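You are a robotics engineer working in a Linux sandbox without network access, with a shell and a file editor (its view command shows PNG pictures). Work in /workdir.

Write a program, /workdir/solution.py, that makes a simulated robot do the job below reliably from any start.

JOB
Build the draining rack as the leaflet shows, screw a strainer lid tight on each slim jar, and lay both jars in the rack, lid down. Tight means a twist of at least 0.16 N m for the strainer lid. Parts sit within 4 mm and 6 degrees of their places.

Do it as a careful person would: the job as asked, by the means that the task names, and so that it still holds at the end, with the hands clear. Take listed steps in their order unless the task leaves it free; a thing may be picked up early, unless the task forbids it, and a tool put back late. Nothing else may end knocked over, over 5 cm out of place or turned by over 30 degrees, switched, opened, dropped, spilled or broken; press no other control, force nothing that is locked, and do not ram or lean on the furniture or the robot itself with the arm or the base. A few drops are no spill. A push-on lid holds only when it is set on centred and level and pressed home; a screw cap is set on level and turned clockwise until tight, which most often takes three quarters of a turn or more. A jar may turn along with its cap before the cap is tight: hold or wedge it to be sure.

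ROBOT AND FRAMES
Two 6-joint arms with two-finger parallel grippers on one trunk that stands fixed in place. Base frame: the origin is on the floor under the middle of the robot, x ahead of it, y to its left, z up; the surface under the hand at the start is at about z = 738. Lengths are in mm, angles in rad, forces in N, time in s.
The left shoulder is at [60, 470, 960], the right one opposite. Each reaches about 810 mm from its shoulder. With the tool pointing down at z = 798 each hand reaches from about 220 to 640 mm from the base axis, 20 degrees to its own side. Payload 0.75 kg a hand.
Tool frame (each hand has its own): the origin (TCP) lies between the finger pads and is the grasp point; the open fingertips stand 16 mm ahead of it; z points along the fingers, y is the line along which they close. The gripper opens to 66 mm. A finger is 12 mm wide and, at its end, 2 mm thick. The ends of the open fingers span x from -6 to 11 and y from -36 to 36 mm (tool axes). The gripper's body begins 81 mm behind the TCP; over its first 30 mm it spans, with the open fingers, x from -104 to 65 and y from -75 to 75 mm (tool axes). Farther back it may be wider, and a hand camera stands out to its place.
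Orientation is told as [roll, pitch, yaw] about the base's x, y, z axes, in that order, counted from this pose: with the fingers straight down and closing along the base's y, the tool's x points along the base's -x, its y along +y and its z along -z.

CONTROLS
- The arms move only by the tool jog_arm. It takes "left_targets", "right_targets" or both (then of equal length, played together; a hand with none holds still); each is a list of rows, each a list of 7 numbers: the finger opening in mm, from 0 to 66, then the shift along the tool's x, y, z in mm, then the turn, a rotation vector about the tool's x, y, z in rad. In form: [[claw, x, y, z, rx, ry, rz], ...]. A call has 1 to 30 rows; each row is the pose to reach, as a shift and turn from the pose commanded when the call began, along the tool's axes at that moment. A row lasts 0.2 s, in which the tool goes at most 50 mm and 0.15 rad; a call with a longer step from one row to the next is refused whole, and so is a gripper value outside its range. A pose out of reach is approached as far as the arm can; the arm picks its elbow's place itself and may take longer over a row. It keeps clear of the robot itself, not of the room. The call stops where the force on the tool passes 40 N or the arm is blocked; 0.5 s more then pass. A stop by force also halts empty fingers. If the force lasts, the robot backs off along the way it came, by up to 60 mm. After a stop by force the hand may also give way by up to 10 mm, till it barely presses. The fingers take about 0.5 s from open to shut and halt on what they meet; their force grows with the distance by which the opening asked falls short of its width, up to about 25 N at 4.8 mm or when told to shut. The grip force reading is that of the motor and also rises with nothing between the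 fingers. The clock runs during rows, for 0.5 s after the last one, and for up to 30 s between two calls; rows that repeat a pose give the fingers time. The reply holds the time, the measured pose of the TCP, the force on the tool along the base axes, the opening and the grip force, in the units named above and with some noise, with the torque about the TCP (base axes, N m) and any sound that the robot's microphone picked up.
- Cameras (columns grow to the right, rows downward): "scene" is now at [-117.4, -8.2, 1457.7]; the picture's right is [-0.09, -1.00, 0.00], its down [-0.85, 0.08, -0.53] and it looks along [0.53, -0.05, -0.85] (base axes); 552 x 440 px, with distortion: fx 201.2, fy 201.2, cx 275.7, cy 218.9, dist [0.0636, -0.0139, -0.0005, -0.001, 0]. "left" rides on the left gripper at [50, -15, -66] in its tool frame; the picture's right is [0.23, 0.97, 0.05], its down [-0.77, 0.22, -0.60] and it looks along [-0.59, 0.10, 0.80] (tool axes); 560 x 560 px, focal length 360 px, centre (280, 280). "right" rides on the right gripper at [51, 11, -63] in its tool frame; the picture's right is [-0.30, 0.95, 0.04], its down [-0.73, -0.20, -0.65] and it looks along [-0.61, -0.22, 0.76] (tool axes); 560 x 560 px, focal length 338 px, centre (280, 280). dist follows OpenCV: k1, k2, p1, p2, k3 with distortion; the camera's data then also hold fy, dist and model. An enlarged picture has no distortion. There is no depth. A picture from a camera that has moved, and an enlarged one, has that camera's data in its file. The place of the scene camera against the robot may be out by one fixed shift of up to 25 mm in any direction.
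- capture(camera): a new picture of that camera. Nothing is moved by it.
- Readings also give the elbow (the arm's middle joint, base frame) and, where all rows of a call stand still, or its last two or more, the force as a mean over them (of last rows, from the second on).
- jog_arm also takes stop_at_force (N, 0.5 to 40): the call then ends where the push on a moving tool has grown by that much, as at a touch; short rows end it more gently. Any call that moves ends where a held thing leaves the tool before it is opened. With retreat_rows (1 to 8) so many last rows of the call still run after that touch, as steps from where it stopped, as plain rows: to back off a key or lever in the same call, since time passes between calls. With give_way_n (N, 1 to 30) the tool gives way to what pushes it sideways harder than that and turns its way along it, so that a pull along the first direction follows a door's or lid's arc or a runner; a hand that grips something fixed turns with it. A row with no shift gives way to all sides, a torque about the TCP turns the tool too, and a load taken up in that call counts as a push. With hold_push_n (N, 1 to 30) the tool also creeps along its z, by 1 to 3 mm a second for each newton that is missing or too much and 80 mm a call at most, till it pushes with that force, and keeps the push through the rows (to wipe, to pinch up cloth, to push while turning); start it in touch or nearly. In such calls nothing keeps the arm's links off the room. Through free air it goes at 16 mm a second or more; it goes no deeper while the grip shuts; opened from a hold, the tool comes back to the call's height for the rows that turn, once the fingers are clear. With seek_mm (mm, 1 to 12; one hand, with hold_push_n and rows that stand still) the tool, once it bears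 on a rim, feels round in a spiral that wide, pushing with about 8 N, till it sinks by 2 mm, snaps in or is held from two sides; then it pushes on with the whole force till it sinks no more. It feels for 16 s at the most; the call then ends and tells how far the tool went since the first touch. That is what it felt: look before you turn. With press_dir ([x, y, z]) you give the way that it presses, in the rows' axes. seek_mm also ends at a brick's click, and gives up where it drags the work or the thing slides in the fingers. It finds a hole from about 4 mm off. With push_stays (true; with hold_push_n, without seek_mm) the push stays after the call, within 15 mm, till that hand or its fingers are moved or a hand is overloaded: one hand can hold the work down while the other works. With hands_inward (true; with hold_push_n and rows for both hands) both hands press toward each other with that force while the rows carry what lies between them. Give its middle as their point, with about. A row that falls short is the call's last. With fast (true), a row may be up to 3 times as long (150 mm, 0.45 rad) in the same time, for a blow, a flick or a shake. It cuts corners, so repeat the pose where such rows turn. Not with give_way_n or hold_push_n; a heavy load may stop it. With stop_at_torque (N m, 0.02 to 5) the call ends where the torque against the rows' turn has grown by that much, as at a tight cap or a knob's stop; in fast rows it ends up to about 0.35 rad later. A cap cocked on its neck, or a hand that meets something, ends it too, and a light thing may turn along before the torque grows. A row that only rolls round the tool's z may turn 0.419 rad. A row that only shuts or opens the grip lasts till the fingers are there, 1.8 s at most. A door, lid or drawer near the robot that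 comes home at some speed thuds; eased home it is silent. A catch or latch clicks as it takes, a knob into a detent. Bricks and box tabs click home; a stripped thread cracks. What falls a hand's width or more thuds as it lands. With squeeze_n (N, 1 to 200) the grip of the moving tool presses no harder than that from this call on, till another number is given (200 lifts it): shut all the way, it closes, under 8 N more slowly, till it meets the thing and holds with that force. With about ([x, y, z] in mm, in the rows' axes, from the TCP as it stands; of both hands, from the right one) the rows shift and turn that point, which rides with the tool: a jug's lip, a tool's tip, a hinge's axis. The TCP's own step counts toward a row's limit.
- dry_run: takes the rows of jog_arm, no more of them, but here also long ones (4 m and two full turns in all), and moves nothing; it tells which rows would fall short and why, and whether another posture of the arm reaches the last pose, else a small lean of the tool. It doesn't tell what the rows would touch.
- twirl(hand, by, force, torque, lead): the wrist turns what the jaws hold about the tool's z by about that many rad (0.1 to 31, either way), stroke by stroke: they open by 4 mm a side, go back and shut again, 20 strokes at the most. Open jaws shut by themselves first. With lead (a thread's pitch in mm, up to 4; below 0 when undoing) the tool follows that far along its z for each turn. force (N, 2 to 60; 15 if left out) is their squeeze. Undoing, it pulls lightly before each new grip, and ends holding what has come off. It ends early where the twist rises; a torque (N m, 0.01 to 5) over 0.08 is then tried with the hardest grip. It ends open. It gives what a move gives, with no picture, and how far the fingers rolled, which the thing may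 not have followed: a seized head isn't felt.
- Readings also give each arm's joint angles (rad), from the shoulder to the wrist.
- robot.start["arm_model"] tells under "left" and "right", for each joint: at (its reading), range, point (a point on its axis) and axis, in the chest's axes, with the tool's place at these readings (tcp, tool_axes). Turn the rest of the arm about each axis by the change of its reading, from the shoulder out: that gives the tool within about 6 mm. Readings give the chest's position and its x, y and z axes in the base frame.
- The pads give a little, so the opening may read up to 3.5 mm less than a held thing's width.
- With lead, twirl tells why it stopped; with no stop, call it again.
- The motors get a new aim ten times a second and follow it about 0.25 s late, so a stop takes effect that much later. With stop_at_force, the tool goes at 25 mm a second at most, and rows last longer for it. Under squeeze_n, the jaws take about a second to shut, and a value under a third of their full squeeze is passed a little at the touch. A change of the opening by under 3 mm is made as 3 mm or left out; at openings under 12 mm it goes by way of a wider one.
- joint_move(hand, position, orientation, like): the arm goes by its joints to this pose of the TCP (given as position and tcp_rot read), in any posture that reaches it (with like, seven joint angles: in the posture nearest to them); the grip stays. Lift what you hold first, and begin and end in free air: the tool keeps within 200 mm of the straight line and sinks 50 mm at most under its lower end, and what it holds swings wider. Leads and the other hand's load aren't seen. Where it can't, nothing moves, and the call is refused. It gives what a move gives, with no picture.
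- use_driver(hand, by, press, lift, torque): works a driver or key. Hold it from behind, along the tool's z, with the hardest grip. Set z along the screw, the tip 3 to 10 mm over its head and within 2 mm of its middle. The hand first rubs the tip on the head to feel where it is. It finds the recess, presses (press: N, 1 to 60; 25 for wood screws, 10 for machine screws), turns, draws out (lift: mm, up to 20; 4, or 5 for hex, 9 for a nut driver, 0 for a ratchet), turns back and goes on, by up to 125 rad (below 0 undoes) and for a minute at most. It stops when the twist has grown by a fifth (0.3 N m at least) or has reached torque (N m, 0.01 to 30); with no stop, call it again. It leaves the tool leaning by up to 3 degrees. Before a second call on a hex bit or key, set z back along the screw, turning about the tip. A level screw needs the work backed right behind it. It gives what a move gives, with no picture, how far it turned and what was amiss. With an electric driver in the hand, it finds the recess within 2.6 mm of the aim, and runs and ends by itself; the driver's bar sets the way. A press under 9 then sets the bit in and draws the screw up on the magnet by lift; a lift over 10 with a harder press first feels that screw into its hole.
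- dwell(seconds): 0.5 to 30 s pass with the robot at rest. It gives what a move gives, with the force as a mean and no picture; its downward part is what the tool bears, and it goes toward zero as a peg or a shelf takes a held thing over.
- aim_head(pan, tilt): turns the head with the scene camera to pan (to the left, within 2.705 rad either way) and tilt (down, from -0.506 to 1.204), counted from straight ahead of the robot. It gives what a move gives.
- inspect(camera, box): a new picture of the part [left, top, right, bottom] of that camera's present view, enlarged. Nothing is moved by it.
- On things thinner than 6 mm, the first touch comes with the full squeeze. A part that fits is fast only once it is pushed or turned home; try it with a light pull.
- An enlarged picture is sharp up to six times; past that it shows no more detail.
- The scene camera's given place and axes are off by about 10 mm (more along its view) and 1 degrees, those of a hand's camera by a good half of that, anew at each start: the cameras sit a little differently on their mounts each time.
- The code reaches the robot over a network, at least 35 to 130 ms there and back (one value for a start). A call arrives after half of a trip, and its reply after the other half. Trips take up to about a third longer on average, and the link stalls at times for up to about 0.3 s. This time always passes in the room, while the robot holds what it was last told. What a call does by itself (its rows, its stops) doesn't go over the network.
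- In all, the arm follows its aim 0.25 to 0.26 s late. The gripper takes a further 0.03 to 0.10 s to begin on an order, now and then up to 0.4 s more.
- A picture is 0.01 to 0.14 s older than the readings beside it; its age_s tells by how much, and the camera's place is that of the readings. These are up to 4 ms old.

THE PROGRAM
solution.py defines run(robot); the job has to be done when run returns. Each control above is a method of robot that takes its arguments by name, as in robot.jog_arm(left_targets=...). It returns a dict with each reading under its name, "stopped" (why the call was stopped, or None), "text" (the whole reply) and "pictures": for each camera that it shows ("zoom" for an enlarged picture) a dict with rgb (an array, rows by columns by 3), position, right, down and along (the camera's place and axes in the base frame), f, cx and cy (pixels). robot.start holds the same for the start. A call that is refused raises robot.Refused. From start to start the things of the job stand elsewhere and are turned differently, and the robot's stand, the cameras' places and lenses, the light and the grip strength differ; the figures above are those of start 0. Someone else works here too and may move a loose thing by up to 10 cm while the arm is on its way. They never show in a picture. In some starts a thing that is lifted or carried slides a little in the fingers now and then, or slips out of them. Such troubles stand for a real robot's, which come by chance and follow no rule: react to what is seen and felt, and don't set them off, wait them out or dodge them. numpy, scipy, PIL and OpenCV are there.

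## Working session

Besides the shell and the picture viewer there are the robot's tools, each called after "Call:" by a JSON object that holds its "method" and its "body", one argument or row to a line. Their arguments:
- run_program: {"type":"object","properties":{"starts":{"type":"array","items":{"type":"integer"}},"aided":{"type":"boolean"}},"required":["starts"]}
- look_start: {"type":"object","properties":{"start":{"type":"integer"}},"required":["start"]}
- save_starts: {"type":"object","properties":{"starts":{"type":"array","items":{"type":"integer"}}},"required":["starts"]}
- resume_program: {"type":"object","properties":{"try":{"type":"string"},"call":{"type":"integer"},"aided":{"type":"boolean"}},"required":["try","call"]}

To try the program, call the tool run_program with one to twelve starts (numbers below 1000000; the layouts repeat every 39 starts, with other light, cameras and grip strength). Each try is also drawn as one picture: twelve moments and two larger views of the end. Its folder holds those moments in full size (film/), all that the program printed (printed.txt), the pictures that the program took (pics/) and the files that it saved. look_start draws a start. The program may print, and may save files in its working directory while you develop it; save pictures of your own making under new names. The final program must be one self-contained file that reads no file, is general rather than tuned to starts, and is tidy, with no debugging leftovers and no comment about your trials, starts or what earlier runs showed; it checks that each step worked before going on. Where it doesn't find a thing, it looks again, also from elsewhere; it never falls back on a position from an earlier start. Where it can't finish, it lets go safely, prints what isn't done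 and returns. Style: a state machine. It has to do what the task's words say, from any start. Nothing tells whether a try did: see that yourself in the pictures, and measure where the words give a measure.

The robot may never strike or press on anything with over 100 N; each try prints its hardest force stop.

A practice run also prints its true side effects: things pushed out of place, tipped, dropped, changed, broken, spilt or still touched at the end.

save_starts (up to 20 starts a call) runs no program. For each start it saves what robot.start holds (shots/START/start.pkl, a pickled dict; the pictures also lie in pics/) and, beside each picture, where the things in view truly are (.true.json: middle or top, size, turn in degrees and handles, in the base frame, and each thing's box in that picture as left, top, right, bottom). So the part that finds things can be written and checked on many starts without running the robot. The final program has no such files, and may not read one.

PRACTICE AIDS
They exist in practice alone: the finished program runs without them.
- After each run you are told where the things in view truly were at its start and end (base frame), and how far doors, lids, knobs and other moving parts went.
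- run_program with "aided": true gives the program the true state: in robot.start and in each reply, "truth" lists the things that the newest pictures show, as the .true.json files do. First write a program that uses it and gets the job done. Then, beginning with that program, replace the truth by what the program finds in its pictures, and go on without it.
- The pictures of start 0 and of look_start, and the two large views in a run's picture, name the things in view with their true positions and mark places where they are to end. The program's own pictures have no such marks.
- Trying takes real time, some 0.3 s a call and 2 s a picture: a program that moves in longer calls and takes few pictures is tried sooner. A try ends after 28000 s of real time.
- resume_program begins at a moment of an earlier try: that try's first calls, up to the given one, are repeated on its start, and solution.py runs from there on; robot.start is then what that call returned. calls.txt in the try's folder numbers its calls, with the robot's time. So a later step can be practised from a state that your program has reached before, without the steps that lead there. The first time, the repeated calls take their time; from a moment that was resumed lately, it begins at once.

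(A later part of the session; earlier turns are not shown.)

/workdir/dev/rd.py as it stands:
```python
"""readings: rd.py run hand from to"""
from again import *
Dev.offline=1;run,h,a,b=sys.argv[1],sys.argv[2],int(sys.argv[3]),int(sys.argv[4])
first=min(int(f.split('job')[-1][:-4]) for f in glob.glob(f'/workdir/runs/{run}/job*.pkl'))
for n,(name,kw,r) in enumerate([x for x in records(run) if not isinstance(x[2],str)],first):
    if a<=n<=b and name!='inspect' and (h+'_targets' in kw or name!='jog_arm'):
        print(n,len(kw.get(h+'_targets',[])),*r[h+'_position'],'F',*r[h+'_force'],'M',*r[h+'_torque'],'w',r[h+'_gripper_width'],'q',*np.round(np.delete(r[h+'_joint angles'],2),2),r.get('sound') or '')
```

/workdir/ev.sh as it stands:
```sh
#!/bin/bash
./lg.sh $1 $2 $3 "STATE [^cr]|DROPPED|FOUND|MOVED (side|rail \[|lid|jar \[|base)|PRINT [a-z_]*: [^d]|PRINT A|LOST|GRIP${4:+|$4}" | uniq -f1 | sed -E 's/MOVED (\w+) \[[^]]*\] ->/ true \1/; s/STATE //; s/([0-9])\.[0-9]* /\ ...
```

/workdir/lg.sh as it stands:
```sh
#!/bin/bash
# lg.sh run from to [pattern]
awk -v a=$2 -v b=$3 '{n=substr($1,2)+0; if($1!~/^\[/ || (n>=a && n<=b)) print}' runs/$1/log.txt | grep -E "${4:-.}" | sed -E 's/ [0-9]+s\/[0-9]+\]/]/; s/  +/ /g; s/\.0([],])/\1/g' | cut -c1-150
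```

```bash
cd /workdir && cat src/60_scene.py src/70_handling.py
```

```text
# ---------------------------------------------------------------- looking at the work

HEAD_TILT = 0.9
AMPLE = 30.0
COUNTS = {'lid': 2, 'jar': 2, 'rail': 3, 'base': 1, 'side': 2, 'rail board': 1, 'jar board': 1}
RESTING = {'lid': doubt((2, 2, 4), (0.7, 0.7, 0)), 'jar': doubt((2, 2, 4), (0.2, 0.2, 0)), 'rail': doubt((2, 2, 5), (0, 2, 3)),
           'base': doubt((2, 2, 0.2), (0.1, 0.1, 3)), 'side': doubt((2, 2, 2), (0.3, 2, 1.5)),
           'closed jar': doubt((2, 2, 2), (0.5, 0.5, 0)),
           'rail board': doubt((3, 3, 0.5), (0.1, 0.1, 3)), 'jar board': doubt((3, 3, 0.5), (0.1, 0.1, 3))}
SLIDING = doubt((7, 0.6, 7), (1.5, 8, 1.5))
STRAY_MERIT = 0.17
CLEAREST = ('base', 'lid', 'rail', 'side', 'closed jar', 'jar', 'jar board', 'rail board')
COVERS = {'side': 'rail', 'rail': 'closed jar'}
BOARD_LOADS = {'jar board': ('lid', 'jar'), 'rail board': ('rail',)}
SEEKING_STANDS = (((-1, 60), (0.7, 55), (-0.2, 62)), ((1.1, 64), (-0.6, 50), (0.3, 72)))
SWEEP = [(x, y, 45) for x in (360, 560) for y in (-430, -230, -30, 170, 370)]


def confirmed(matches):
    return any(match.good for match in matches) and sum(match.merit for match in matches) > 0


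def refuted(matches):
    return any(match.refuted for match in matches) and not confirmed(matches)


def most_central(views, point):
    return min(views, key=lambda view: norm(view.pixels(apply(inverse(view.camera.place), point)) - view.size / 2))


def clearest_first(things):
    return sorted(things, key=lambda thing: CLEAREST.index(thing.kind))


def middle_of(things):
    return np.mean([thing.at for thing in things], axis=0)


class Scene:
    """The arms, the cameras and the things, with the means to look at them."""

    def __init__(self, robot):
        self.robot, self.stands = robot, list(SEEKING_STANDS)
        self.left, self.right = self.arms = [Arm(robot, hand) for hand in ('left', 'right')]
        self.start_afresh()

    def start_afresh(self):
        self.belief = Belief()
        for arm in self.arms:
            arm.enrol(self.belief)
        self.table = Node(self.belief, None, shift(z=740), doubt((0, 0, 10), 0))
        self.head = self.lens = None
        self.things = []
        self.missing = [Thing(self.belief, kind) for kind, count in COUNTS.items() for _ in range(count)]
        self.base, = [thing for thing in self.missing if thing.kind == 'base']

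    def aim_head(self):
        self.robot.aim_head(pan=0.0, tilt=HEAD_TILT)
        self.robot.dwell(seconds=1.0)
        self.lens = self.robot.capture(camera='scene')['pictures']['scene']
        self.head = Node(self.belief, None, View(self.lens).told, doubt((12, 12, 18), 1.0))

    def lose(self, thing):
        self.things.remove(thing)
        self.missing.append(thing)

    def regain(self, thing):
        self.missing.remove(thing)
        self.things.append(thing)

    @property
    def wanted(self):
        """The missing things that the job cannot do without."""
        return clearest_first(thing for thing in self.missing if thing.kind not in BOARD_LOADS)

    def all(self, *kinds):
        return [thing for thing in self.things if thing.kind in kinds]

    def held(self, thing):
        return thing in (self.left.load, self.right.load)

    def resting(self, kind):
        return [thing for thing in self.all(kind) if not self.held(thing)]

    def rides(self, thing):
        """Whether a thing has been put on the base."""
        over = (np.abs(apply(inverse(self.base.place), thing.at)[:2]) < (105, 80)).all()
        return over and thing is not self.base and not self.held(thing)

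    def riders(self, *kinds):
        return [thing for thing in self.all(*kinds) if self.rides(thing)]

    def covered(self, thing):
        """Whether a part of the rack is held in its place, and largely hidden, by those laid on it."""
        return self.rides(thing) and bool(self.riders(COVERS.get(thing.kind)))

    def slack(self, thing):
        """How far a thing may have slid in the fingers or been nudged where it lies."""
        if self.held(thing):
            return thing.about_parent(SLIDING)
        if self.rides(thing) or thing.toppled:
            return thing.freedoms @ doubt(4, 3)
        return thing.freedoms @ doubt((5, 5, 0.5), (0.2, 4 if thing.kind in ('side', 'rail') else 0.2, 6))

    @property
    def carrier(self):
        """The arm whose load is dealt with first."""
        return self.right if self.right.load else self.left

    def other(self, arm):
        return self.left if arm is self.right else self.right

    def picture(self, arm, points=None, margin=15.0):
        """An enlarged picture round these points, by an arm's camera or (arm None) by the head's."""
        name, camera = (arm.hand, arm.camera) if arm else ('scene', self.head)
        lens = (arm or self).lens
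        size = np.array(lens['rgb'].shape[1::-1], float)
        pixels = np.array([(0, 0), size])
        if points is not None:
            seen = apply(inverse(camera.place), points)
            depth = np.maximum(seen[:, 2:], 20.0)
            flat = np.vstack([seen[:, :2] / depth + s * margin / depth for s in (-1, 1)])
            if lens.get('dist') is not None:
                r2 = (flat ** 2).sum(axis=1, keepdims=True)
                flat = flat * (1 + lens['dist'][0] * r2 + lens['dist'][1] * r2 ** 2)
            pixels = np.clip(flat * lens['f'] + [lens['cx'], lens['cy']], 0, size)
        half = size / 2 * np.clip((np.ptp(pixels, axis=0) / size).max(), 1 / 3 if arm else 1 / 6, 1)
        middle = np.clip((pixels.min(axis=0) + pixels.max(axis=0)) / 2, half, size - half)
        reply = self.robot.inspect(camera=name, box=np.round(np.r_[middle - half, middle + half]).astype(int).tolist())
        view = View(reply['pictures']['zoom'])
        view.arm, view.camera = arm, camera
        if arm:
            view.q = backward(arm.hand, view.told @ inverse(arm.mount))
            arm.tool.moved_to(view.q)
        return self.situate(view)

    def situate(self, view):
        """Notes where a view's camera now stands over the table, and which parts of the robot may hide things."""
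        solids = [(PLATFORM, np.eye(4))]
        for arm in self.arms:
            solids += arm.fingers() if arm is view.arm else arm.limbs()
        view.place = inverse(self.table.place) @ view.camera.place
        view.robot = [(shape, inverse(view.camera.place) @ T) for shape, T in solids]
        return view

    def match(self, view, thing, slack=doubt(0, 0), sighted=None):
        """Seeks a thing's outline near its expected place, or where it was sighted."""
        guess, spread = sighted or self.belief.relative(thing, view.camera)
        back = inverse(view.camera.place)
        screens = self.situate(view).robot + [(other.shape, back @ other.place) for other in self.things if other is not thing]
        return Match(view, thing.shape, guess, spread + slack @ slack.T, screens)

    def fit_in_turn(self, thing, views):
        """Seeks a thing in one picture after the other and takes each good match in as a measurement."""
        matches = []
        for view in views:
            match = self.match(view, thing)
            if match.good:
                self.belief.absorb(thing, view.camera, match.guess, match.information, match.pull)
            matches.append(match)
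        return matches

    def fit(self, thing, views, slack):
        """Measures a thing; it is taken to have strayed, by about `slack`, only if all pictures together say so."""
        before = self.belief.snapshot()
        matches = self.fit_in_turn(thing, views)
        options = [(sum(match.merit for match in matches) + STRAY_MERIT, matches, self.belief.snapshot())]
        for first in [match.view for match in matches if match.doubtful]:
            self.belief.restore(before)
            thing.loosen(slack)
            wider = self.fit_in_turn(thing, sorted(views, key=lambda view: view is not first))
            if wider[0].quality > 0.6 * wider[0].clarity and not wider[0].hidden:
                options.append((sum(match.merit for match in wider), wider, self.belief.snapshot()))
        _, matches, belief = max(options, key=lambda option: option[0])
        self.belief.restore(belief)
        return matches

    def look(self, thing, *cameras):
        """Measures a thing in new pictures by these cameras; gives the matches."""
        return self.fit(thing, [self.picture(camera, thing.corners, 25.0) for camera in cameras], self.slack(thing))

    def overview(self):
        """The head camera's pictures of the whole work place."""
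        z = self.table.at[2]
        return [self.picture(None, np.array([(250, y - 200, z), (250, y + 200, z), (720, y, z + 110)]), 0)
                for y in (-40, -370, 290)]

    def discover(self, kind, views, near=None):
        """Seeks the missing things of a kind anywhere in these views, or only near a point."""
        missing = [thing for thing in self.missing if thing.kind == kind]
        if not missing:
            return
        for view in views:
            camera = view.arm.tool.place_at(view.q) @ view.camera.T if view.arm else self.head.place
            view.place = inverse(self.table.place) @ camera
        known = [(thing.kind, inverse(self.table.place) @ thing.place) for thing in self.things]
        spots = SPOTS if near is None else SPOTS[np.linalg.norm(SPOTS[:, :2] - near[:2], axis=1) < 150]
        close = [view for view in views if view.arm]
        fallen = bool(close) and kind in FALLEN and any(thing.parent for thing in missing)
        found = dict(zip(missing, sightings(views, kind, len(missing), known, spots, fallen)))
        for thing, sighting in found.items():
            thing.put(self.table, sighting.T, thing.freedoms @ doubt(2, 3) if fallen else RESTING[kind])
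            self.regain(thing)
        if close:
            return self.review(close, found)
        spread = doubt(3, (0.5, 0.5, 2 * (kind not in ROUND))) ** 2
        for thing, seen in [(thing, inverse(self.head.place) @ thing.place) for thing in found]:
            match = self.match(most_central(views, thing.at), thing, sighted=(seen, spread))
            thing.loosen(doubt((40, 40, 0), 0))
            self.belief.absorb(thing, self.head, seen, match.information, match.pull)

    def discover_board(self, kind, views):
        """Seeks a board under the things that it carries; the jar board's holders are at the end away from them."""
        if self.all(kind) or not self.all(*BOARD_LOADS[kind]):
            return
        middle = np.median([thing.at for thing in self.all(*BOARD_LOADS[kind])], axis=0)
        self.discover(kind, views, middle)
        for board in self.all(kind):
            if apply(inverse(board.place), middle)[0] > 0:
                board.T = board.T @ pose(rot_z(np.pi))

    def recall(self, kind, *cameras):
        """Looks for the missing things of a kind where they were last seen."""
        for thing in [thing for thing in self.missing if thing.kind == kind and thing.parent]:
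            if confirmed(self.look(thing, *cameras)):
                self.regain(thing)

    def seek(self, kind, hint, views):
        """Goes over the table with the hands' cameras, from a hinted place on, until all things of a kind are found."""
        places = [hint, hint] + sorted(apply(self.table.place, SWEEP), key=lambda place: norm(place - hint))
        for place in places:
            self.stands.reverse()
            arm, place = self.left if place[1] > 0 else self.right, np.r_[place[:2], self.table.at[2] + 45]
            self.park(self.other(arm))
            close = self.go_round(arm, place, self.stands[-1], 310.0 if arm.load else 235.0)
            self.recall(kind, arm, None)
            self.discover(kind, close + [most_central(views, place)], place)
            if not any(thing.kind == kind for thing in self.missing):
                break

    def take_stock(self, views):
        """Looks whether the things still lie where they were; one that does not is missing from now on."""
        for thing in clearest_first(self.things):
            if self.held(thing) or self.covered(thing) or thing.kind in BOARD_LOADS:
                continue
            match = self.match(most_central(views, thing.at), thing, RESTING[thing.kind] / 3)
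            if not (match.good or match.hidden) and refuted(self.look(thing, None)):
                self.lose(thing)

    def find_fingers(self, arm):
        """Measures how the camera sits on the hand by the outline of the fingers."""
        shape = moved(FINGERS[-1], shift(y=-arm.width / 2)) + moved(FINGERS[1], shift(y=arm.width / 2))
        view = self.picture(arm)
        guess, spread = self.belief.relative(arm.tool, arm.camera)
        match = Match(view, shape, guess, spread)
        if match.quality > 0.7:
            self.belief.absorb(arm.tool, arm.camera, guess, 4 * match.information, 4 * match.pull)
        return match.quality > 0.7

    @property
    def breadth(self):
        """How far the arms may go to either side: a wall may stand right beside the robot or a little beyond the boards."""
        return max([575.0] + [np.abs(board.corners[:, 1]).max() + 110 for board in self.all(*BOARD_LOADS)])

    def gaps(self, points, arm=None, but=()):
        """For each point the distance, up to an ample one, to the things, the fixtures and the other arm."""
        solids = [(solid, np.eye(4)) for solid in PLATFORM + LEAFLET_ZONE]
        solids += [(HAZE, shift(*thing.at[:2], self.table.at[2])) for thing in self.wanted if thing.parent]
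        for thing in self.things:
            if thing not in but and thing.parent is not (arm and arm.tool):
                solids += zip(thing.shape, repeat(thing.place))
        for other in self.arms:
            if arm and other is not arm and other not in but:
                solids += [(solid, T) for shape, T in other.limbs() for solid in shape]
        gaps = np.minimum(self.breadth - np.abs(points[..., 1]), AMPLE)
        for solid, T in solids:
            near = np.linalg.norm(points - apply(T, solid.centre), axis=-1) < solid.radius + AMPLE
            if near.any():
                gaps[near] = np.minimum(gaps[near], solid.gaps(T, points[near]))
        return gaps

    def room(self, arm, T, width=None, but=(), loaded=True):
        """How far the arm keeps from everything, the table included, when the tool has this pose."""
        points = arm.points(T, width, loaded)
        return min(self.gaps(points, arm, but).min(), points[:, 2].min() - self.table.at[2] + 10)

    def passable(self, arm, poses, width=None, but=(), margin=1.0):
        """How many of these tool poses the arm can take one after the other."""
        before = arm.tool.motor_angles(poses[0])
        for count, T in enumerate(poses):
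            q = arm.tool.motor_angles(T)
            if joint_room(q) < 0.07 * margin or np.abs(q - before).max() > 1.5 or self.room(arm, T, width, but) < 4 * margin:
                return count
            before = q
        return len(poses)

    def travel(self, arm, T, speed=35.0):
        """Takes the tool to a pose: straight up as far as needed, across by the joints, and straight down."""
        start, best, arm.claw = arm.place, None, 0.0 if arm.load else FULL_OPEN
        if self.room(arm, T) < -3:
            raise Trouble('something is in the way of the %s hand' % arm.hand)
        wanted = min(AMPLE, self.room(arm, start), self.room(arm, T)) - 3
        for rise in (0, 25, 50, 80, 110, 140, 180, 230):
            top = min(start[2, 3], T[2, 3]) + rise
            up, down = [arm.escape_path(end, shift(z=top - end[2, 3]) @ end, 25.0) if top > end[2, 3]
                        else [arm.tool.motor_angles(end)] for end in (start, T)]
            across = arm.swing_path(up[-1], down[-1], speed)
            poses = np.array([arm.tool.place_at(q) for q in up[-1:] + across])
            rooms = np.array([self.room(arm, each) for each in poses])
            from_ends = np.linalg.norm(poses[:, None, :3, 3] - poses[[0, -1], :3, 3], axis=2).min(axis=1)
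            needed = np.minimum(15 + from_ends / 10 if rise else max(wanted, 8) + from_ends / 3, AMPLE - 3)
            if best is None or rooms.min() > best[0] + 2 or (rooms >= needed).all():
                best = rooms.min(), up + across + down[::-1]
            if (rooms >= needed).all():
                break
        if best[0] < min(wanted, 5):
            raise Trouble('there is no free way for the %s hand' % arm.hand)
        arm.follow(best[1])

    def park(self, arm):
        sign = SIDE_SIGN[arm.hand]
        T = pose(rot_z(0.5 * sign) @ DOWN, (290, -460 * sign, self.table.at[2] + 270))
        if arm.miss(T) > 25:
            self.travel(arm, T, 45.0)
        arm.anchor()

    def viewpoint(self, arm, target, bearing, slope, distance):
        """The tool's pose from which its camera looks down at a target along this bearing."""
        sight = rot_z(bearing) @ rot_y(slope) @ EX
        R = rot_z(bearing) @ rot_y(slope - 65 * DEG) @ DOWN
        T = pose(R, target - distance * sight - R @ arm.mount[:3, 3])
        inward = [within_reach(arm.hand, shift(y=way * SIDE_SIGN[arm.hand]) @ T) for way in range(0, 300, 10)]
        return next((T for T in inward if np.abs(arm.points(T)[:, 1]).max() < self.breadth - AMPLE), inward[-1])

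    def watch(self, arm, target, inward, slope):
        """Brings a hand to where its camera sees the other one's work, as near as is safe."""
        for distance in range(240, 400, 20):
            T = self.viewpoint(arm, target, inward * SIDE_SIGN[arm.hand], slope, distance)
            if arm.room(T) > 0 and self.room(arm, T @ shift(z=15), FULL_OPEN) > 28:
                return self.travel(arm, T, 45.0)

    def go_round(self, arm, target, stands, height=270.0):
        """Looks at a place from several sides, which also teaches the arm's errors; gives the views."""
        views = []
        for aside, slope in stands:
            bearing = heading(target - SHOULDERS[arm.hand]) + aside * SIDE_SIGN[arm.hand]
            self.travel(arm, self.viewpoint(arm, target, bearing, slope * DEG, height / np.sin(slope * DEG)), 45.0)
            views.append(self.picture(arm))
            self.review(views[-1:], self.things)
        return views

    def review(self, views, things):
        """Fits things in views that a hand has taken while nothing was moved."""
        for view in views:
            tool, now = view.arm.tool, view.arm.tool.q
            tool.moved_to(view.q)
            for thing in clearest_first(things):
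                if norm(thing.at - view.camera.at) < 520 and thing.kind not in BOARD_LOADS:
                    self.fit_in_turn(thing, [view])
            tool.moved_to(now)


# ---------------------------------------------------------------- taking and setting down

ON_TABLE = doubt((1, 1, 0.05), (0.03, 0.03, 0.5))
WORK_MIDDLE = np.array([360.0, -55.0])
ENOUGH_ROOM = {'side': 7, 'rail': 5, 'jar': 10, 'lid': 10, 'closed jar': 10}
Grip = namedtuple('Grip', 'T width opening back merit', defaults=[0.0])  # T is the tool's pose in the thing's frame


def from_above(point, closing, lean=0.0, depth=0.0):
    """A grip with the fingers down, closing along a heading; `point` lies `depth` ahead of the tool's origin."""
    return pose(rot_z(closing - np.pi / 2) @ DOWN @ rot_y(lean), point) @ shift(x=-3, z=-depth)


def backed_off(T, distance):
    """The tool drawn back along its fingers, and lifted a little if they are level."""
    return shift(z=distance * max(0.5 + T[2, 2], 0)) @ T @ shift(z=-distance)


def flat(T):
    """A pose on the table as x, y and yaw."""
    return np.r_[T[:2, 3], heading(T[:3, 0])]


def standing(x, y, yaw=0.0, z=0.0):
    return pose(rot_z(yaw), (x, y, z))


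def best_of(options, complaint):
    """What follows the score in the option with the highest one."""
    if not options:
        raise Trouble(complaint)
    return max(options, key=lambda option: option[0])[1:]


class Workplace(Scene):
    """A scene in which the hands take, carry and let go of things."""

    def __init__(self, robot):
        super().__init__(robot)
        self.tried = []  # the tool's poses in the grips since the last one that worked

    def confirm(self, thing, *cameras):
        """Makes sure that a thing is where it is thought to be, and sharpens that."""
        if refuted(self.look(thing, *cameras)):
            if not self.held(thing):
                self.lose(thing)
            raise Trouble('the %s is not where it was' % thing.kind)

    def grip_options(self, arm, thing, grips, place=None):
        """Rates those of the grips that the arm can take on a thing, where it is or at another place."""
        place, enough, options = thing.place if place is None else place, ENOUGH_ROOM[thing.kind], []
        but = [thing] + [other for other in self.arms if not other.load]
        for grip in grips(self, arm, place):
            T = place @ grip.T
            ease = min(arm.room(T), arm.room(backed_off(T, grip.back)))
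            if ease < 0.07 or apply(T, HAND_CLOUD)[:, 2].min() < self.table.at[2] + 6:
                continue
            points = np.array([arm.points(backed_off(T, way), grip.opening, False) for way in (0, 15)])
            rooms = np.minimum(self.gaps(points, arm, but), points[..., 2] - self.table.at[2]).min(axis=1).clip(max=enough)
            if rooms.min() > -3:
                merit = grip.merit - 5 * sum(norm((T - failed) @ (0, 0, -50, 1)) < 15 for failed in self.tried)
                options.append((merit + rooms.min() + 0.3 * rooms[1] + 10 * min(ease, 0.25), arm, thing, grip))
        return options

    def close_in(self, arm, thing, grip, helper=None):
        """Brings the open fingers round a thing."""
        self.travel(arm, backed_off(thing.place @ grip.T, grip.back))
        thing.loosen(RESTING[thing.kind] / 3)
        self.confirm(thing, helper, arm)
        arm.claw = grip.opening
        for distance in (grip.back - 15, 0):
            arm.reach(backed_off(thing.place @ grip.T, distance), 10.0, 1.5, 1)
            self.confirm(thing, helper, arm)
        if arm.miss(thing.place @ grip.T) > 1.2:
            arm.reach(thing.place @ grip.T, 4.0, 1.2, 2)

    def take(self, usual, things, grips, rise):
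        """Picks up one of the things, first any that lies in the way, with the usual hand unless the other does far better."""
        things = [thing for thing in things if norm(thing.middle[:2] - WORK_MIDDLE) < 210] or things
        options = [(score + 8 * (arm is usual), arm, *rest) for free, thing in product(self.arms, things) if not free.load
                   for score, arm, *rest in self.grip_options(free, thing, grips)]
        if not options:
            self.lose(things[0])
        arm, thing, grip = best_of(options, 'no hand gets at the %s as it seems to lie' % things[0].kind)
        if not self.other(arm).load:
            self.park(self.other(arm))
        self.close_in(arm, thing, grip)
        self.tried.append(thing.place @ grip.T)
        arm.take_over(thing, grip)
        self.tried.clear()
        arm.withdraw(shift(z=rise) @ arm.place, 6.0)
        thing.loosen(thing.about_parent(SLIDING / 4))
        self.measure((None, arm), thing)

    def measure(self, cameras, load, *targets):
        """Looks at the thing in hand and at the things that are to take it."""
        views = [self.picture(camera, load.corners, 35.0) for camera in cameras]
        for target in targets:
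            target.loosen(RESTING[target.kind] / 8)
            self.fit_in_turn(target, views)
        load.loosen(self.slack(load) / 18)
        if all(refuted(self.fit(load, views, size * self.slack(load))) for size in (1, 2)):
            raise Trouble('the %s is not where the hand should have it' % load.kind)

    def standing_room(self, thing, T):
        return self.gaps(apply(T, CLOUDS[thing.kind]), but=[thing]).min()

    def landing(self, arm, places):
        """The best of the rated places at which the arm can stand its load, turned whichever way suits it."""
        for _, place in sorted(places, key=lambda rated: -rated[0]):
            options = []
            for T in [place @ spin for spin in turned(np.eye(4), 12)]:
                goal = arm.bringing(T)
                if min(arm.room(goal), arm.room(backed_off(goal, 70))) > 0.07:
                    room = min(self.room(arm, backed_off(goal, way), FULL_OPEN, loaded=False) for way in (0, 30, 60))
                    if room > 3:
                        options.append((min(room, 15) - 3 * norm(to_twist(inverse(arm.place) @ goal)[3:]), T))
            if options:
                return max(options, key=lambda option: option[0])[1]
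        raise Trouble('there is no place to set the %s down' % arm.load.kind)

    def set_down(self, arm, places, back):
        """Stands the held thing at one of the rated places and lets go of it."""
        thing, T = arm.load, self.landing(arm, places)
        self.travel(arm, arm.bringing(shift(z=8) @ T))
        self.measure((None, arm), thing)
        arm.line(arm.bringing(shift(z=-2) @ T), 3.0, free=False)
        self.let_go(arm, min(arm.width + 20, FULL_OPEN), back)
        thing.pin(standing(*flat(thing.T), apply(inverse(self.table.place), T[:3, 3])[2]), np.diag([0, 0, 2, 300, 300, 0]))

    def let_go(self, arm, opening, back=0.0, up=0.0, onto=None):
        """Opens the fingers and draws them back, or up, past the sides of what they held."""
        if arm.load:
            arm.load.hand_over(onto or self.table)
            arm.load.loosen(doubt(1, 1))
            arm.load = None
        arm.grip(opening)
        across = arm.place[:3, 1]
        arm.withdraw(shift(*up * unit(EZ - across[2] * across)) @ backed_off(arm.place, back), 10.0)

    def disengage(self, arm, release):
        """Gets a hand clear of whatever it was at; it keeps its load unless told to release it."""
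        arm.note(self.robot.dwell(seconds=0.5))
        if arm.load and not arm.gripping:
            arm.load.hand_over(self.table)
            self.lose(arm.load)
            arm.load = None
        if arm.load and not release:
            arm.withdraw(shift(z=AMPLE - max(self.room(arm, arm.place), 0)) @ arm.place, 5.0)
        elif arm.load or self.room(arm, arm.place) < 20:
            self.let_go(arm, min(max(arm.width, arm.claw) + 12, FULL_OPEN), 60)
        arm.anchor()
```

```bash
cd /workdir && cat src/80_mishaps.py src/90_job.py; ./ev.sh 028_start80 465 505
```

```text
# ---------------------------------------------------------------- loads that cannot be used as they are held

OFFER_PLACES = ((400, 0, 250), (330, 0, 290))


def offer(scene, giver, grips):
    """The pose in which to hold a load out so that the other hand gets the best grip on it."""
    now, options = scene.belief.snapshot(), []
    for place, inward, pitch, roll in product(OFFER_PLACES, (90, 120), (10, 45), range(0, 360, 90)):
        T = scene.table.place @ shift(*place) @ from_beside(inward * DEG * SIDE_SIGN[giver.hand], pitch * DEG, 0)
        T = T @ pose(rot_z(roll * DEG))
        if giver.room(T) > 0.1 and scene.room(giver, T) > 20:
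            giver.tool.moved_to(giver.tool.motor_angles(T))
            options += [(option[0], T) for option in scene.grip_options(scene.other(giver), giver.load, grips)]
            scene.belief.restore(now)
    return best_of(options, 'the hands cannot meet')[0]


def pass_on(scene):
    """Gives the load to the other hand, which takes it by its free end."""
    giver, thing = scene.carrier, scene.carrier.load
    taker, grips = scene.other(giver), face_grips if thing.kind == 'side' else turning_grips
    scene.park(taker)
    scene.travel(giver, offer(scene, giver, grips), 25.0)
    scene.measure((None, giver), thing)
    grip = best_of(scene.grip_options(taker, thing, grips), 'the hands cannot meet')[-1]
    scene.close_in(taker, thing, grip, giver)
    taker.take_over(thing, grip)
    giver.load = None
    scene.let_go(giver, min(giver.span + 8.5, FULL_OPEN), 60)
    thing.loosen(thing.about_parent(SLIDING / 4))
    scene.measure((giver, None, taker), thing)


def put_down(scene):
    """Frees a hand on a clear spot of the table, as near to the right arm as a lid has to be."""
    arm, thing, places = scene.carrier, scene.carrier.load, []
    if not scene.other(arm).load:
        scene.park(scene.other(arm))
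    for x, y in product((300, 360, 420), range(-440, 480, 40)):
        T = scene.table.place @ shift(x, y, -HULLS[thing.kind].corners[:, 2].min())
        if -y * SIDE_SIGN[arm.hand] > (0 if arm is scene.left and thing.kind == 'lid' else 170):
            home = SHOULDERS['right'] if thing.kind == 'lid' else thing.at
            places.append((scene.standing_room(thing, T) - norm(T[:3, 3] - home) / 10, T))
    scene.set_down(arm, places, 70)


# ---------------------------------------------------------------- the job as a state machine

WORK = {step.__name__: step for step in (
    draw_base, take_side, slot_side, right_side, take_rail, lay_rail, take_jar, stand_jar, hold_jar, take_lid, set_lid,
    screw_lid, put_jar_aside, take_closed_jar, lay_jar, pass_on, put_down)}
MOST_VISITS, MOST_TROUBLES = 9, 14


def things_to_do(scene):
    """What is left of the job, in the leaflet's order."""
    sides = scene.all('base') and all(slotted(scene).values())
    rails = sides and all(notched(scene))
    done = {'sides': sides, 'rails': rails, 'lids': len(scene.all('closed jar')) == COUNTS['jar'],
            'jars': rails and all(bedded(scene).values())}
    return [part for part in done if not done[part]]


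def step_for_load(scene, part):
    """What to do with the thing in hand while this part of the job is due."""
    arm, load = scene.carrier, scene.carrier.load
    if (part, load.kind) == ('sides', 'side'):
        return 'slot_side' if open_slot(scene, arm, inverse(load.T)) else 'pass_on'
    if (part, load.kind) == ('rails', 'rail'):
        return 'lay_rail'
    if (part, load.kind) == ('lids', 'jar'):
        return 'take_lid' if jar_is_steadied(scene) else 'stand_jar'
    if (part, load.kind) == ('lids', 'lid'):
        if lid_is_set(scene):
            return 'screw_lid'
        if lid_tilt(arm) > 90 * DEG and not scene.other(arm).load:
            return 'pass_on'
        if lid_tilt(arm) <= MOST_LID_TILT and arm is scene.right:
            return 'set_lid' if jar_is_steadied(scene) else 'hold_jar' if stationed(scene) else 'put_down'
    if load.kind == 'closed jar':
        return 'lay_jar' if part == 'jars' and bay_options(scene) else 'put_jar_aside'
    return 'put_down'


class Job:
    """Each state is a method here or a function in WORK; a trouble in any of them leads to `recover`."""

    def __init__(self, robot):
        self.robot, self.scene = robot, Workplace(robot)
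        self.visits, self.surveyed = Counter(), False

    def survey(self):
        """Finds the things with the head's camera and lets each hand learn its errors by looking at them."""
        scene = self.scene
        for arm in scene.arms:
            arm.anchor()
            scene.park(arm)
        scene.start_afresh()
        scene.aim_head()
        views = scene.overview()
        for kind in ('lid', 'jar', 'rail', 'base'):
            scene.discover(kind, views)
        for arm, own in ((scene.left, scene.all('rail')), (scene.right, scene.all('lid', 'jar'))):
            scene.find_fingers(arm)
            for things, stands in ((scene.all('base'), ((0, 52), (-0.7, 44), (0.7, 58))), (own, ((1.7, 65), (0, 62), (-1.7, 65)))):
                if things:
                    scene.go_round(arm, middle_of(things), stands)
            scene.park(arm)
        found = list(scene.things)
        scene.take_stock(scene.overview())
        if scene.things != found and self.visits['survey'] < 3:
            raise Trouble('something was moved while the hands took their bearings')
        self.surveyed = True
        return 'search'

    def check(self):
        self.scene.take_stock(self.scene.overview())
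        return 'search' if self.scene.wanted else 'decide'

    def search(self):
        """Looks for what is missing where it should be and all over the table; it may also turn out to lie under something."""
        scene = self.scene
        for arm in scene.arms[::-1]:
            scene.park(arm)
        views = scene.overview()
        for kind in BOARD_LOADS:
            scene.discover_board(kind, views)
        hints = [apply(board.place, (92, 0, 0)) for board in scene.all('jar board')] + [apply(scene.table.place, SWEEP[0])]
        for thing in scene.wanted:
            if thing in scene.missing:
                scene.seek(thing.kind, thing.middle if thing.parent else hints[0], views)
        for thing in scene.wanted:
            for arm in scene.arms:
                scene.park(arm)
            if not thing.parent or refuted(scene.look(thing, None)):
                print('A %s is nowhere to be seen.' % thing.kind)
                return 'give_up'
            scene.regain(thing)
        return 'decide'

    def decide(self):
        """The next step, by what is left to do and by what the hands hold."""
        scene = self.scene
        part = (things_to_do(scene) + [None])[0]
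        if part and not base_is_placed(scene):
            part = 'base'
        if scene.carrier.load:
            return step_for_load(scene, part)
        if part == 'rails' and splayed(scene) and self.visits['right_side'] < 4:
            return 'right_side'
        if part == 'lids':
            return 'take_lid' if stray_lids(scene) else 'hold_jar' if stationed(scene) else 'take_jar'
        return {'base': 'draw_base', 'sides': 'take_side', 'rails': 'take_rail', 'jars': 'take_closed_jar'}.get(part, 'finish')

    def recover(self):
        scene = self.scene
        scene.disengage(scene.right, lid_is_set(scene))
        scene.disengage(scene.left, jar_is_steadied(scene))
        return 'check' if self.surveyed else 'survey'

    def finish(self):
        """With the hands clear, makes sure that everything has stayed in place."""
        scene = self.scene
        for arm in scene.arms:
            scene.park(arm)
        for thing in [scene.base] + scene.all('closed jar'):
            scene.look(thing, None)
        if self.check() == 'search' or things_to_do(scene):
            raise Trouble('not everything has stayed in place')
        print('The rack is built, and both jars lie in it with their lids tight.')
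        return 'done'

    def give_up(self):
        """Sets down what the hands hold, takes them clear and tells what is not done."""
        scene = self.scene
        self.attempt(self.recover)
        for arm in scene.arms[::-1]:
            if arm.load:
                self.attempt(put_down, scene)
            self.attempt(scene.park, arm)
        print('Not done: ' + ', '.join(things_to_do(scene) or ['the last check']))
        return 'done'

    def attempt(self, action, *arguments):
        """What the action gives, or 'recover' if it runs into trouble."""
        try:
            return action(*arguments)
        except (Trouble, self.robot.Refused) as trouble:
            print('%s: %s' % (action.__name__, trouble))
            return 'recover'

    def step(self, state):
        self.visits[state] += 1
        if self.visits['recover'] > MOST_TROUBLES or state in WORK and self.visits[state] > MOST_VISITS:
            return self.give_up()
        if state not in WORK:
            return self.attempt(getattr(self, state))
        return self.attempt(WORK[state], self.scene) or ('decide' if any(arm.load for arm in self.scene.arms) else 'check')

    def run(self, state='survey'):
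        while state != 'done':
            state = self.step(state)


def run(robot):
    Job(robot).run()
[465] GRIP right jar [ 566 -202 62] [ 0 0 77]
[478] stand_jar
[485]  true jar [521, -34, 772] -48 90
[488] LOST jar [483 -72 744]
[488] search
[500] FOUND jar [517 -41 28] tilt 91 ev 420 sh 0.68
[500] take_jar
[500] LOST jar [479 -78 771]
[500] PRINT take_jar: no hand gets at the jar as it seems to lie
[505] search
```

```bash
cd /workdir && ./lg.sh 028_start80 466 490 'STATE|PRINT|SLID|SHIFT|REFUT|UNSURE|LOST|match|truth|carried|DROP' | cut -c1-220 | head -60; ./py dev/rd.py 028_start80 right 470 486
```

```text
[468] match scene jar n=136 q=0.74 s=0.3 [ 0.1 0.08 -0.21 -0. -0.02 0. ]
[468] match right jar n=373 q=0.81 s=0.4 [-0.25 0.13 0.2 0.05 0.05 -0.06]
[471] match scene jar n=121 q=0.71 s=0.3 [ 0.06 -0.02 -0.02 -0.01 -0.01 0. ]
[471] match right jar n=360 q=0.75 s=0.3 [-0.15 -0.12 -0.03 0. 0.03 -0.03]
[474] match scene jar n=59 q=0.73 s=0.8 [ 0.12 -0.07 -0.01 -0.03 -0.03 -0. ]
[474] match right jar n=347 q=0.68 s=0.4 [-0.3 -0.27 -0.08 -0.02 0.08 -0.04]
[477] carried jar [572, -197, 806] -> [574, -197, 817] -105.0 0
[478] match scene jar n=64 q=0.77 s=1.0 [ 1.69 -0.25 -0.59 -0.79 -0.46 0.01]
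[478] match right jar n=321 q=0.56 s=2.0 [-1.15 0.44 1.95 0.25 0.16 -0.03]
[478] STATE stand_jar
[480] carried jar [574, -197, 817] -> [460, -79, 801] -107.0 8
[481] match scene jar n=43 q=0.25 s=1.8 [ 0.25 -2.51 -0.45 -0.44 0.05 0.04]
[481] match right jar n=320 q=0.22 s=1.1 [-0.68 -0.3 -0.09 -0.19 0.36 0. ]
[481] match scene jar n=70 q=0.46 s=4.0 [-21.96 -9.54 0.91 1.85 -1.55 -0.07]
[481] match right jar n=386 q=0.28 s=2.8 [-3.41 -1.54 6.56 0.04 -0.55 0.01]
[481] match right jar n=302 q=0.32 s=2.7 [ 4.76 -3.51 -6.32 -2.8 -2.09 -0. ]
[481] match scene jar n=70 q=0.46 s=4.0 [-21.96 -9.54 0.91 1.85 -1.55 -0.07]
[481] SLID jar [-21.8 -8.3 1.4 2. -1.6 -0. ]
[481] UNSURE jar [('s', 70, 0.46), ('r', 386, 0.28)]
[484] STATE check
[487] match scene base n=93 q=0.83 s=0.3 [-0.01 -0.15 0.01 -0. 0. 0.06]
[487] match scene lid n=55 q=0.87 s=0.4 [ 0.13 0.17 -0.13 0. -0.05 0. ]
[487] match scene rail n=164 q=0.76 s=0.2 [ 0.13 -0.02 -0.18 0.03 0. 0.09]
[487] match scene rail n=156 q=0.63 s=0.6 [-0.08 0.36 -0.38 0.06 0.14 -0.01]
[487] match scene rail n=138 q=0.60 s=0.6 [-0. 0.03 0.65 -0.08 0.3 -0.25]
[487] match scene closed jar n=137 q=0.81 s=1.6 [-1.59 -1.34 -0.01 0.19 -0.09 -0.02]
[487] match scene jar n=78 q=0.18 s=1.0 [-0.9 1.33 -0.54 -0.01 -0.01 0.08]
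[488] match scene jar n=129 q=0.12 s=0.7 [-0.65 0.84 -0.04 -0.01 -0.03 -0.01]
[488] match scene jar n=130 q=0.21 s=2.4 [ 9.69 7.94 0.07 -0.17 -0.07 -0.13]
[488] REFUTED jar [('s', 129, 0.12)]
[488] LOST jar [483.77 -72.54 744.42]
[488] STATE search
472 11 570.9 -194.1 831.6 F -6.0 -2.8 1.3 M -0.11 0.1 0.02 w 65.9 q 0.5 0.69 1.36 -0.01 0.7 0.1 
475 3 572.5 -193.3 831.9 F -4.8 -4.0 1.5 M 0.08 -0.13 0.0 w 55.1 q 0.5 0.7 1.35 -0.01 0.7 0.1 
476 8 572.9 -193.6 843.3 F 1.7 1.0 -6.3 M 0.09 -0.13 -0.03 w 55.1 q 0.5 0.68 1.34 -0.01 0.73 0.09 
479 14 457.3 -68.2 852.6 F -2.0 -2.0 10.4 M -0.2 0.27 -0.04 w 54.0 q 0.83 0.61 1.43 -0.17 0.72 0.53 
482 19 493.4 -52.8 850.6 F -0.5 -4.3 19.4 M -0.09 -0.05 0.01 w 54.3 q 0.8 0.73 1.22 -0.16 0.79 0.47 
483 3 493.6 -53.1 851.1 F -0.7 0.1 -0.5 M 0.09 -0.11 0.03 w 65.9 q 0.8 0.73 1.23 -0.16 0.79 0.48 
484 13 461.7 -69.3 917.0 F 5.9 5.3 -1.4 M 0.12 -0.08 0.02 w 65.9 q 0.83 0.48 1.45 -0.21 0.72 0.54 
```

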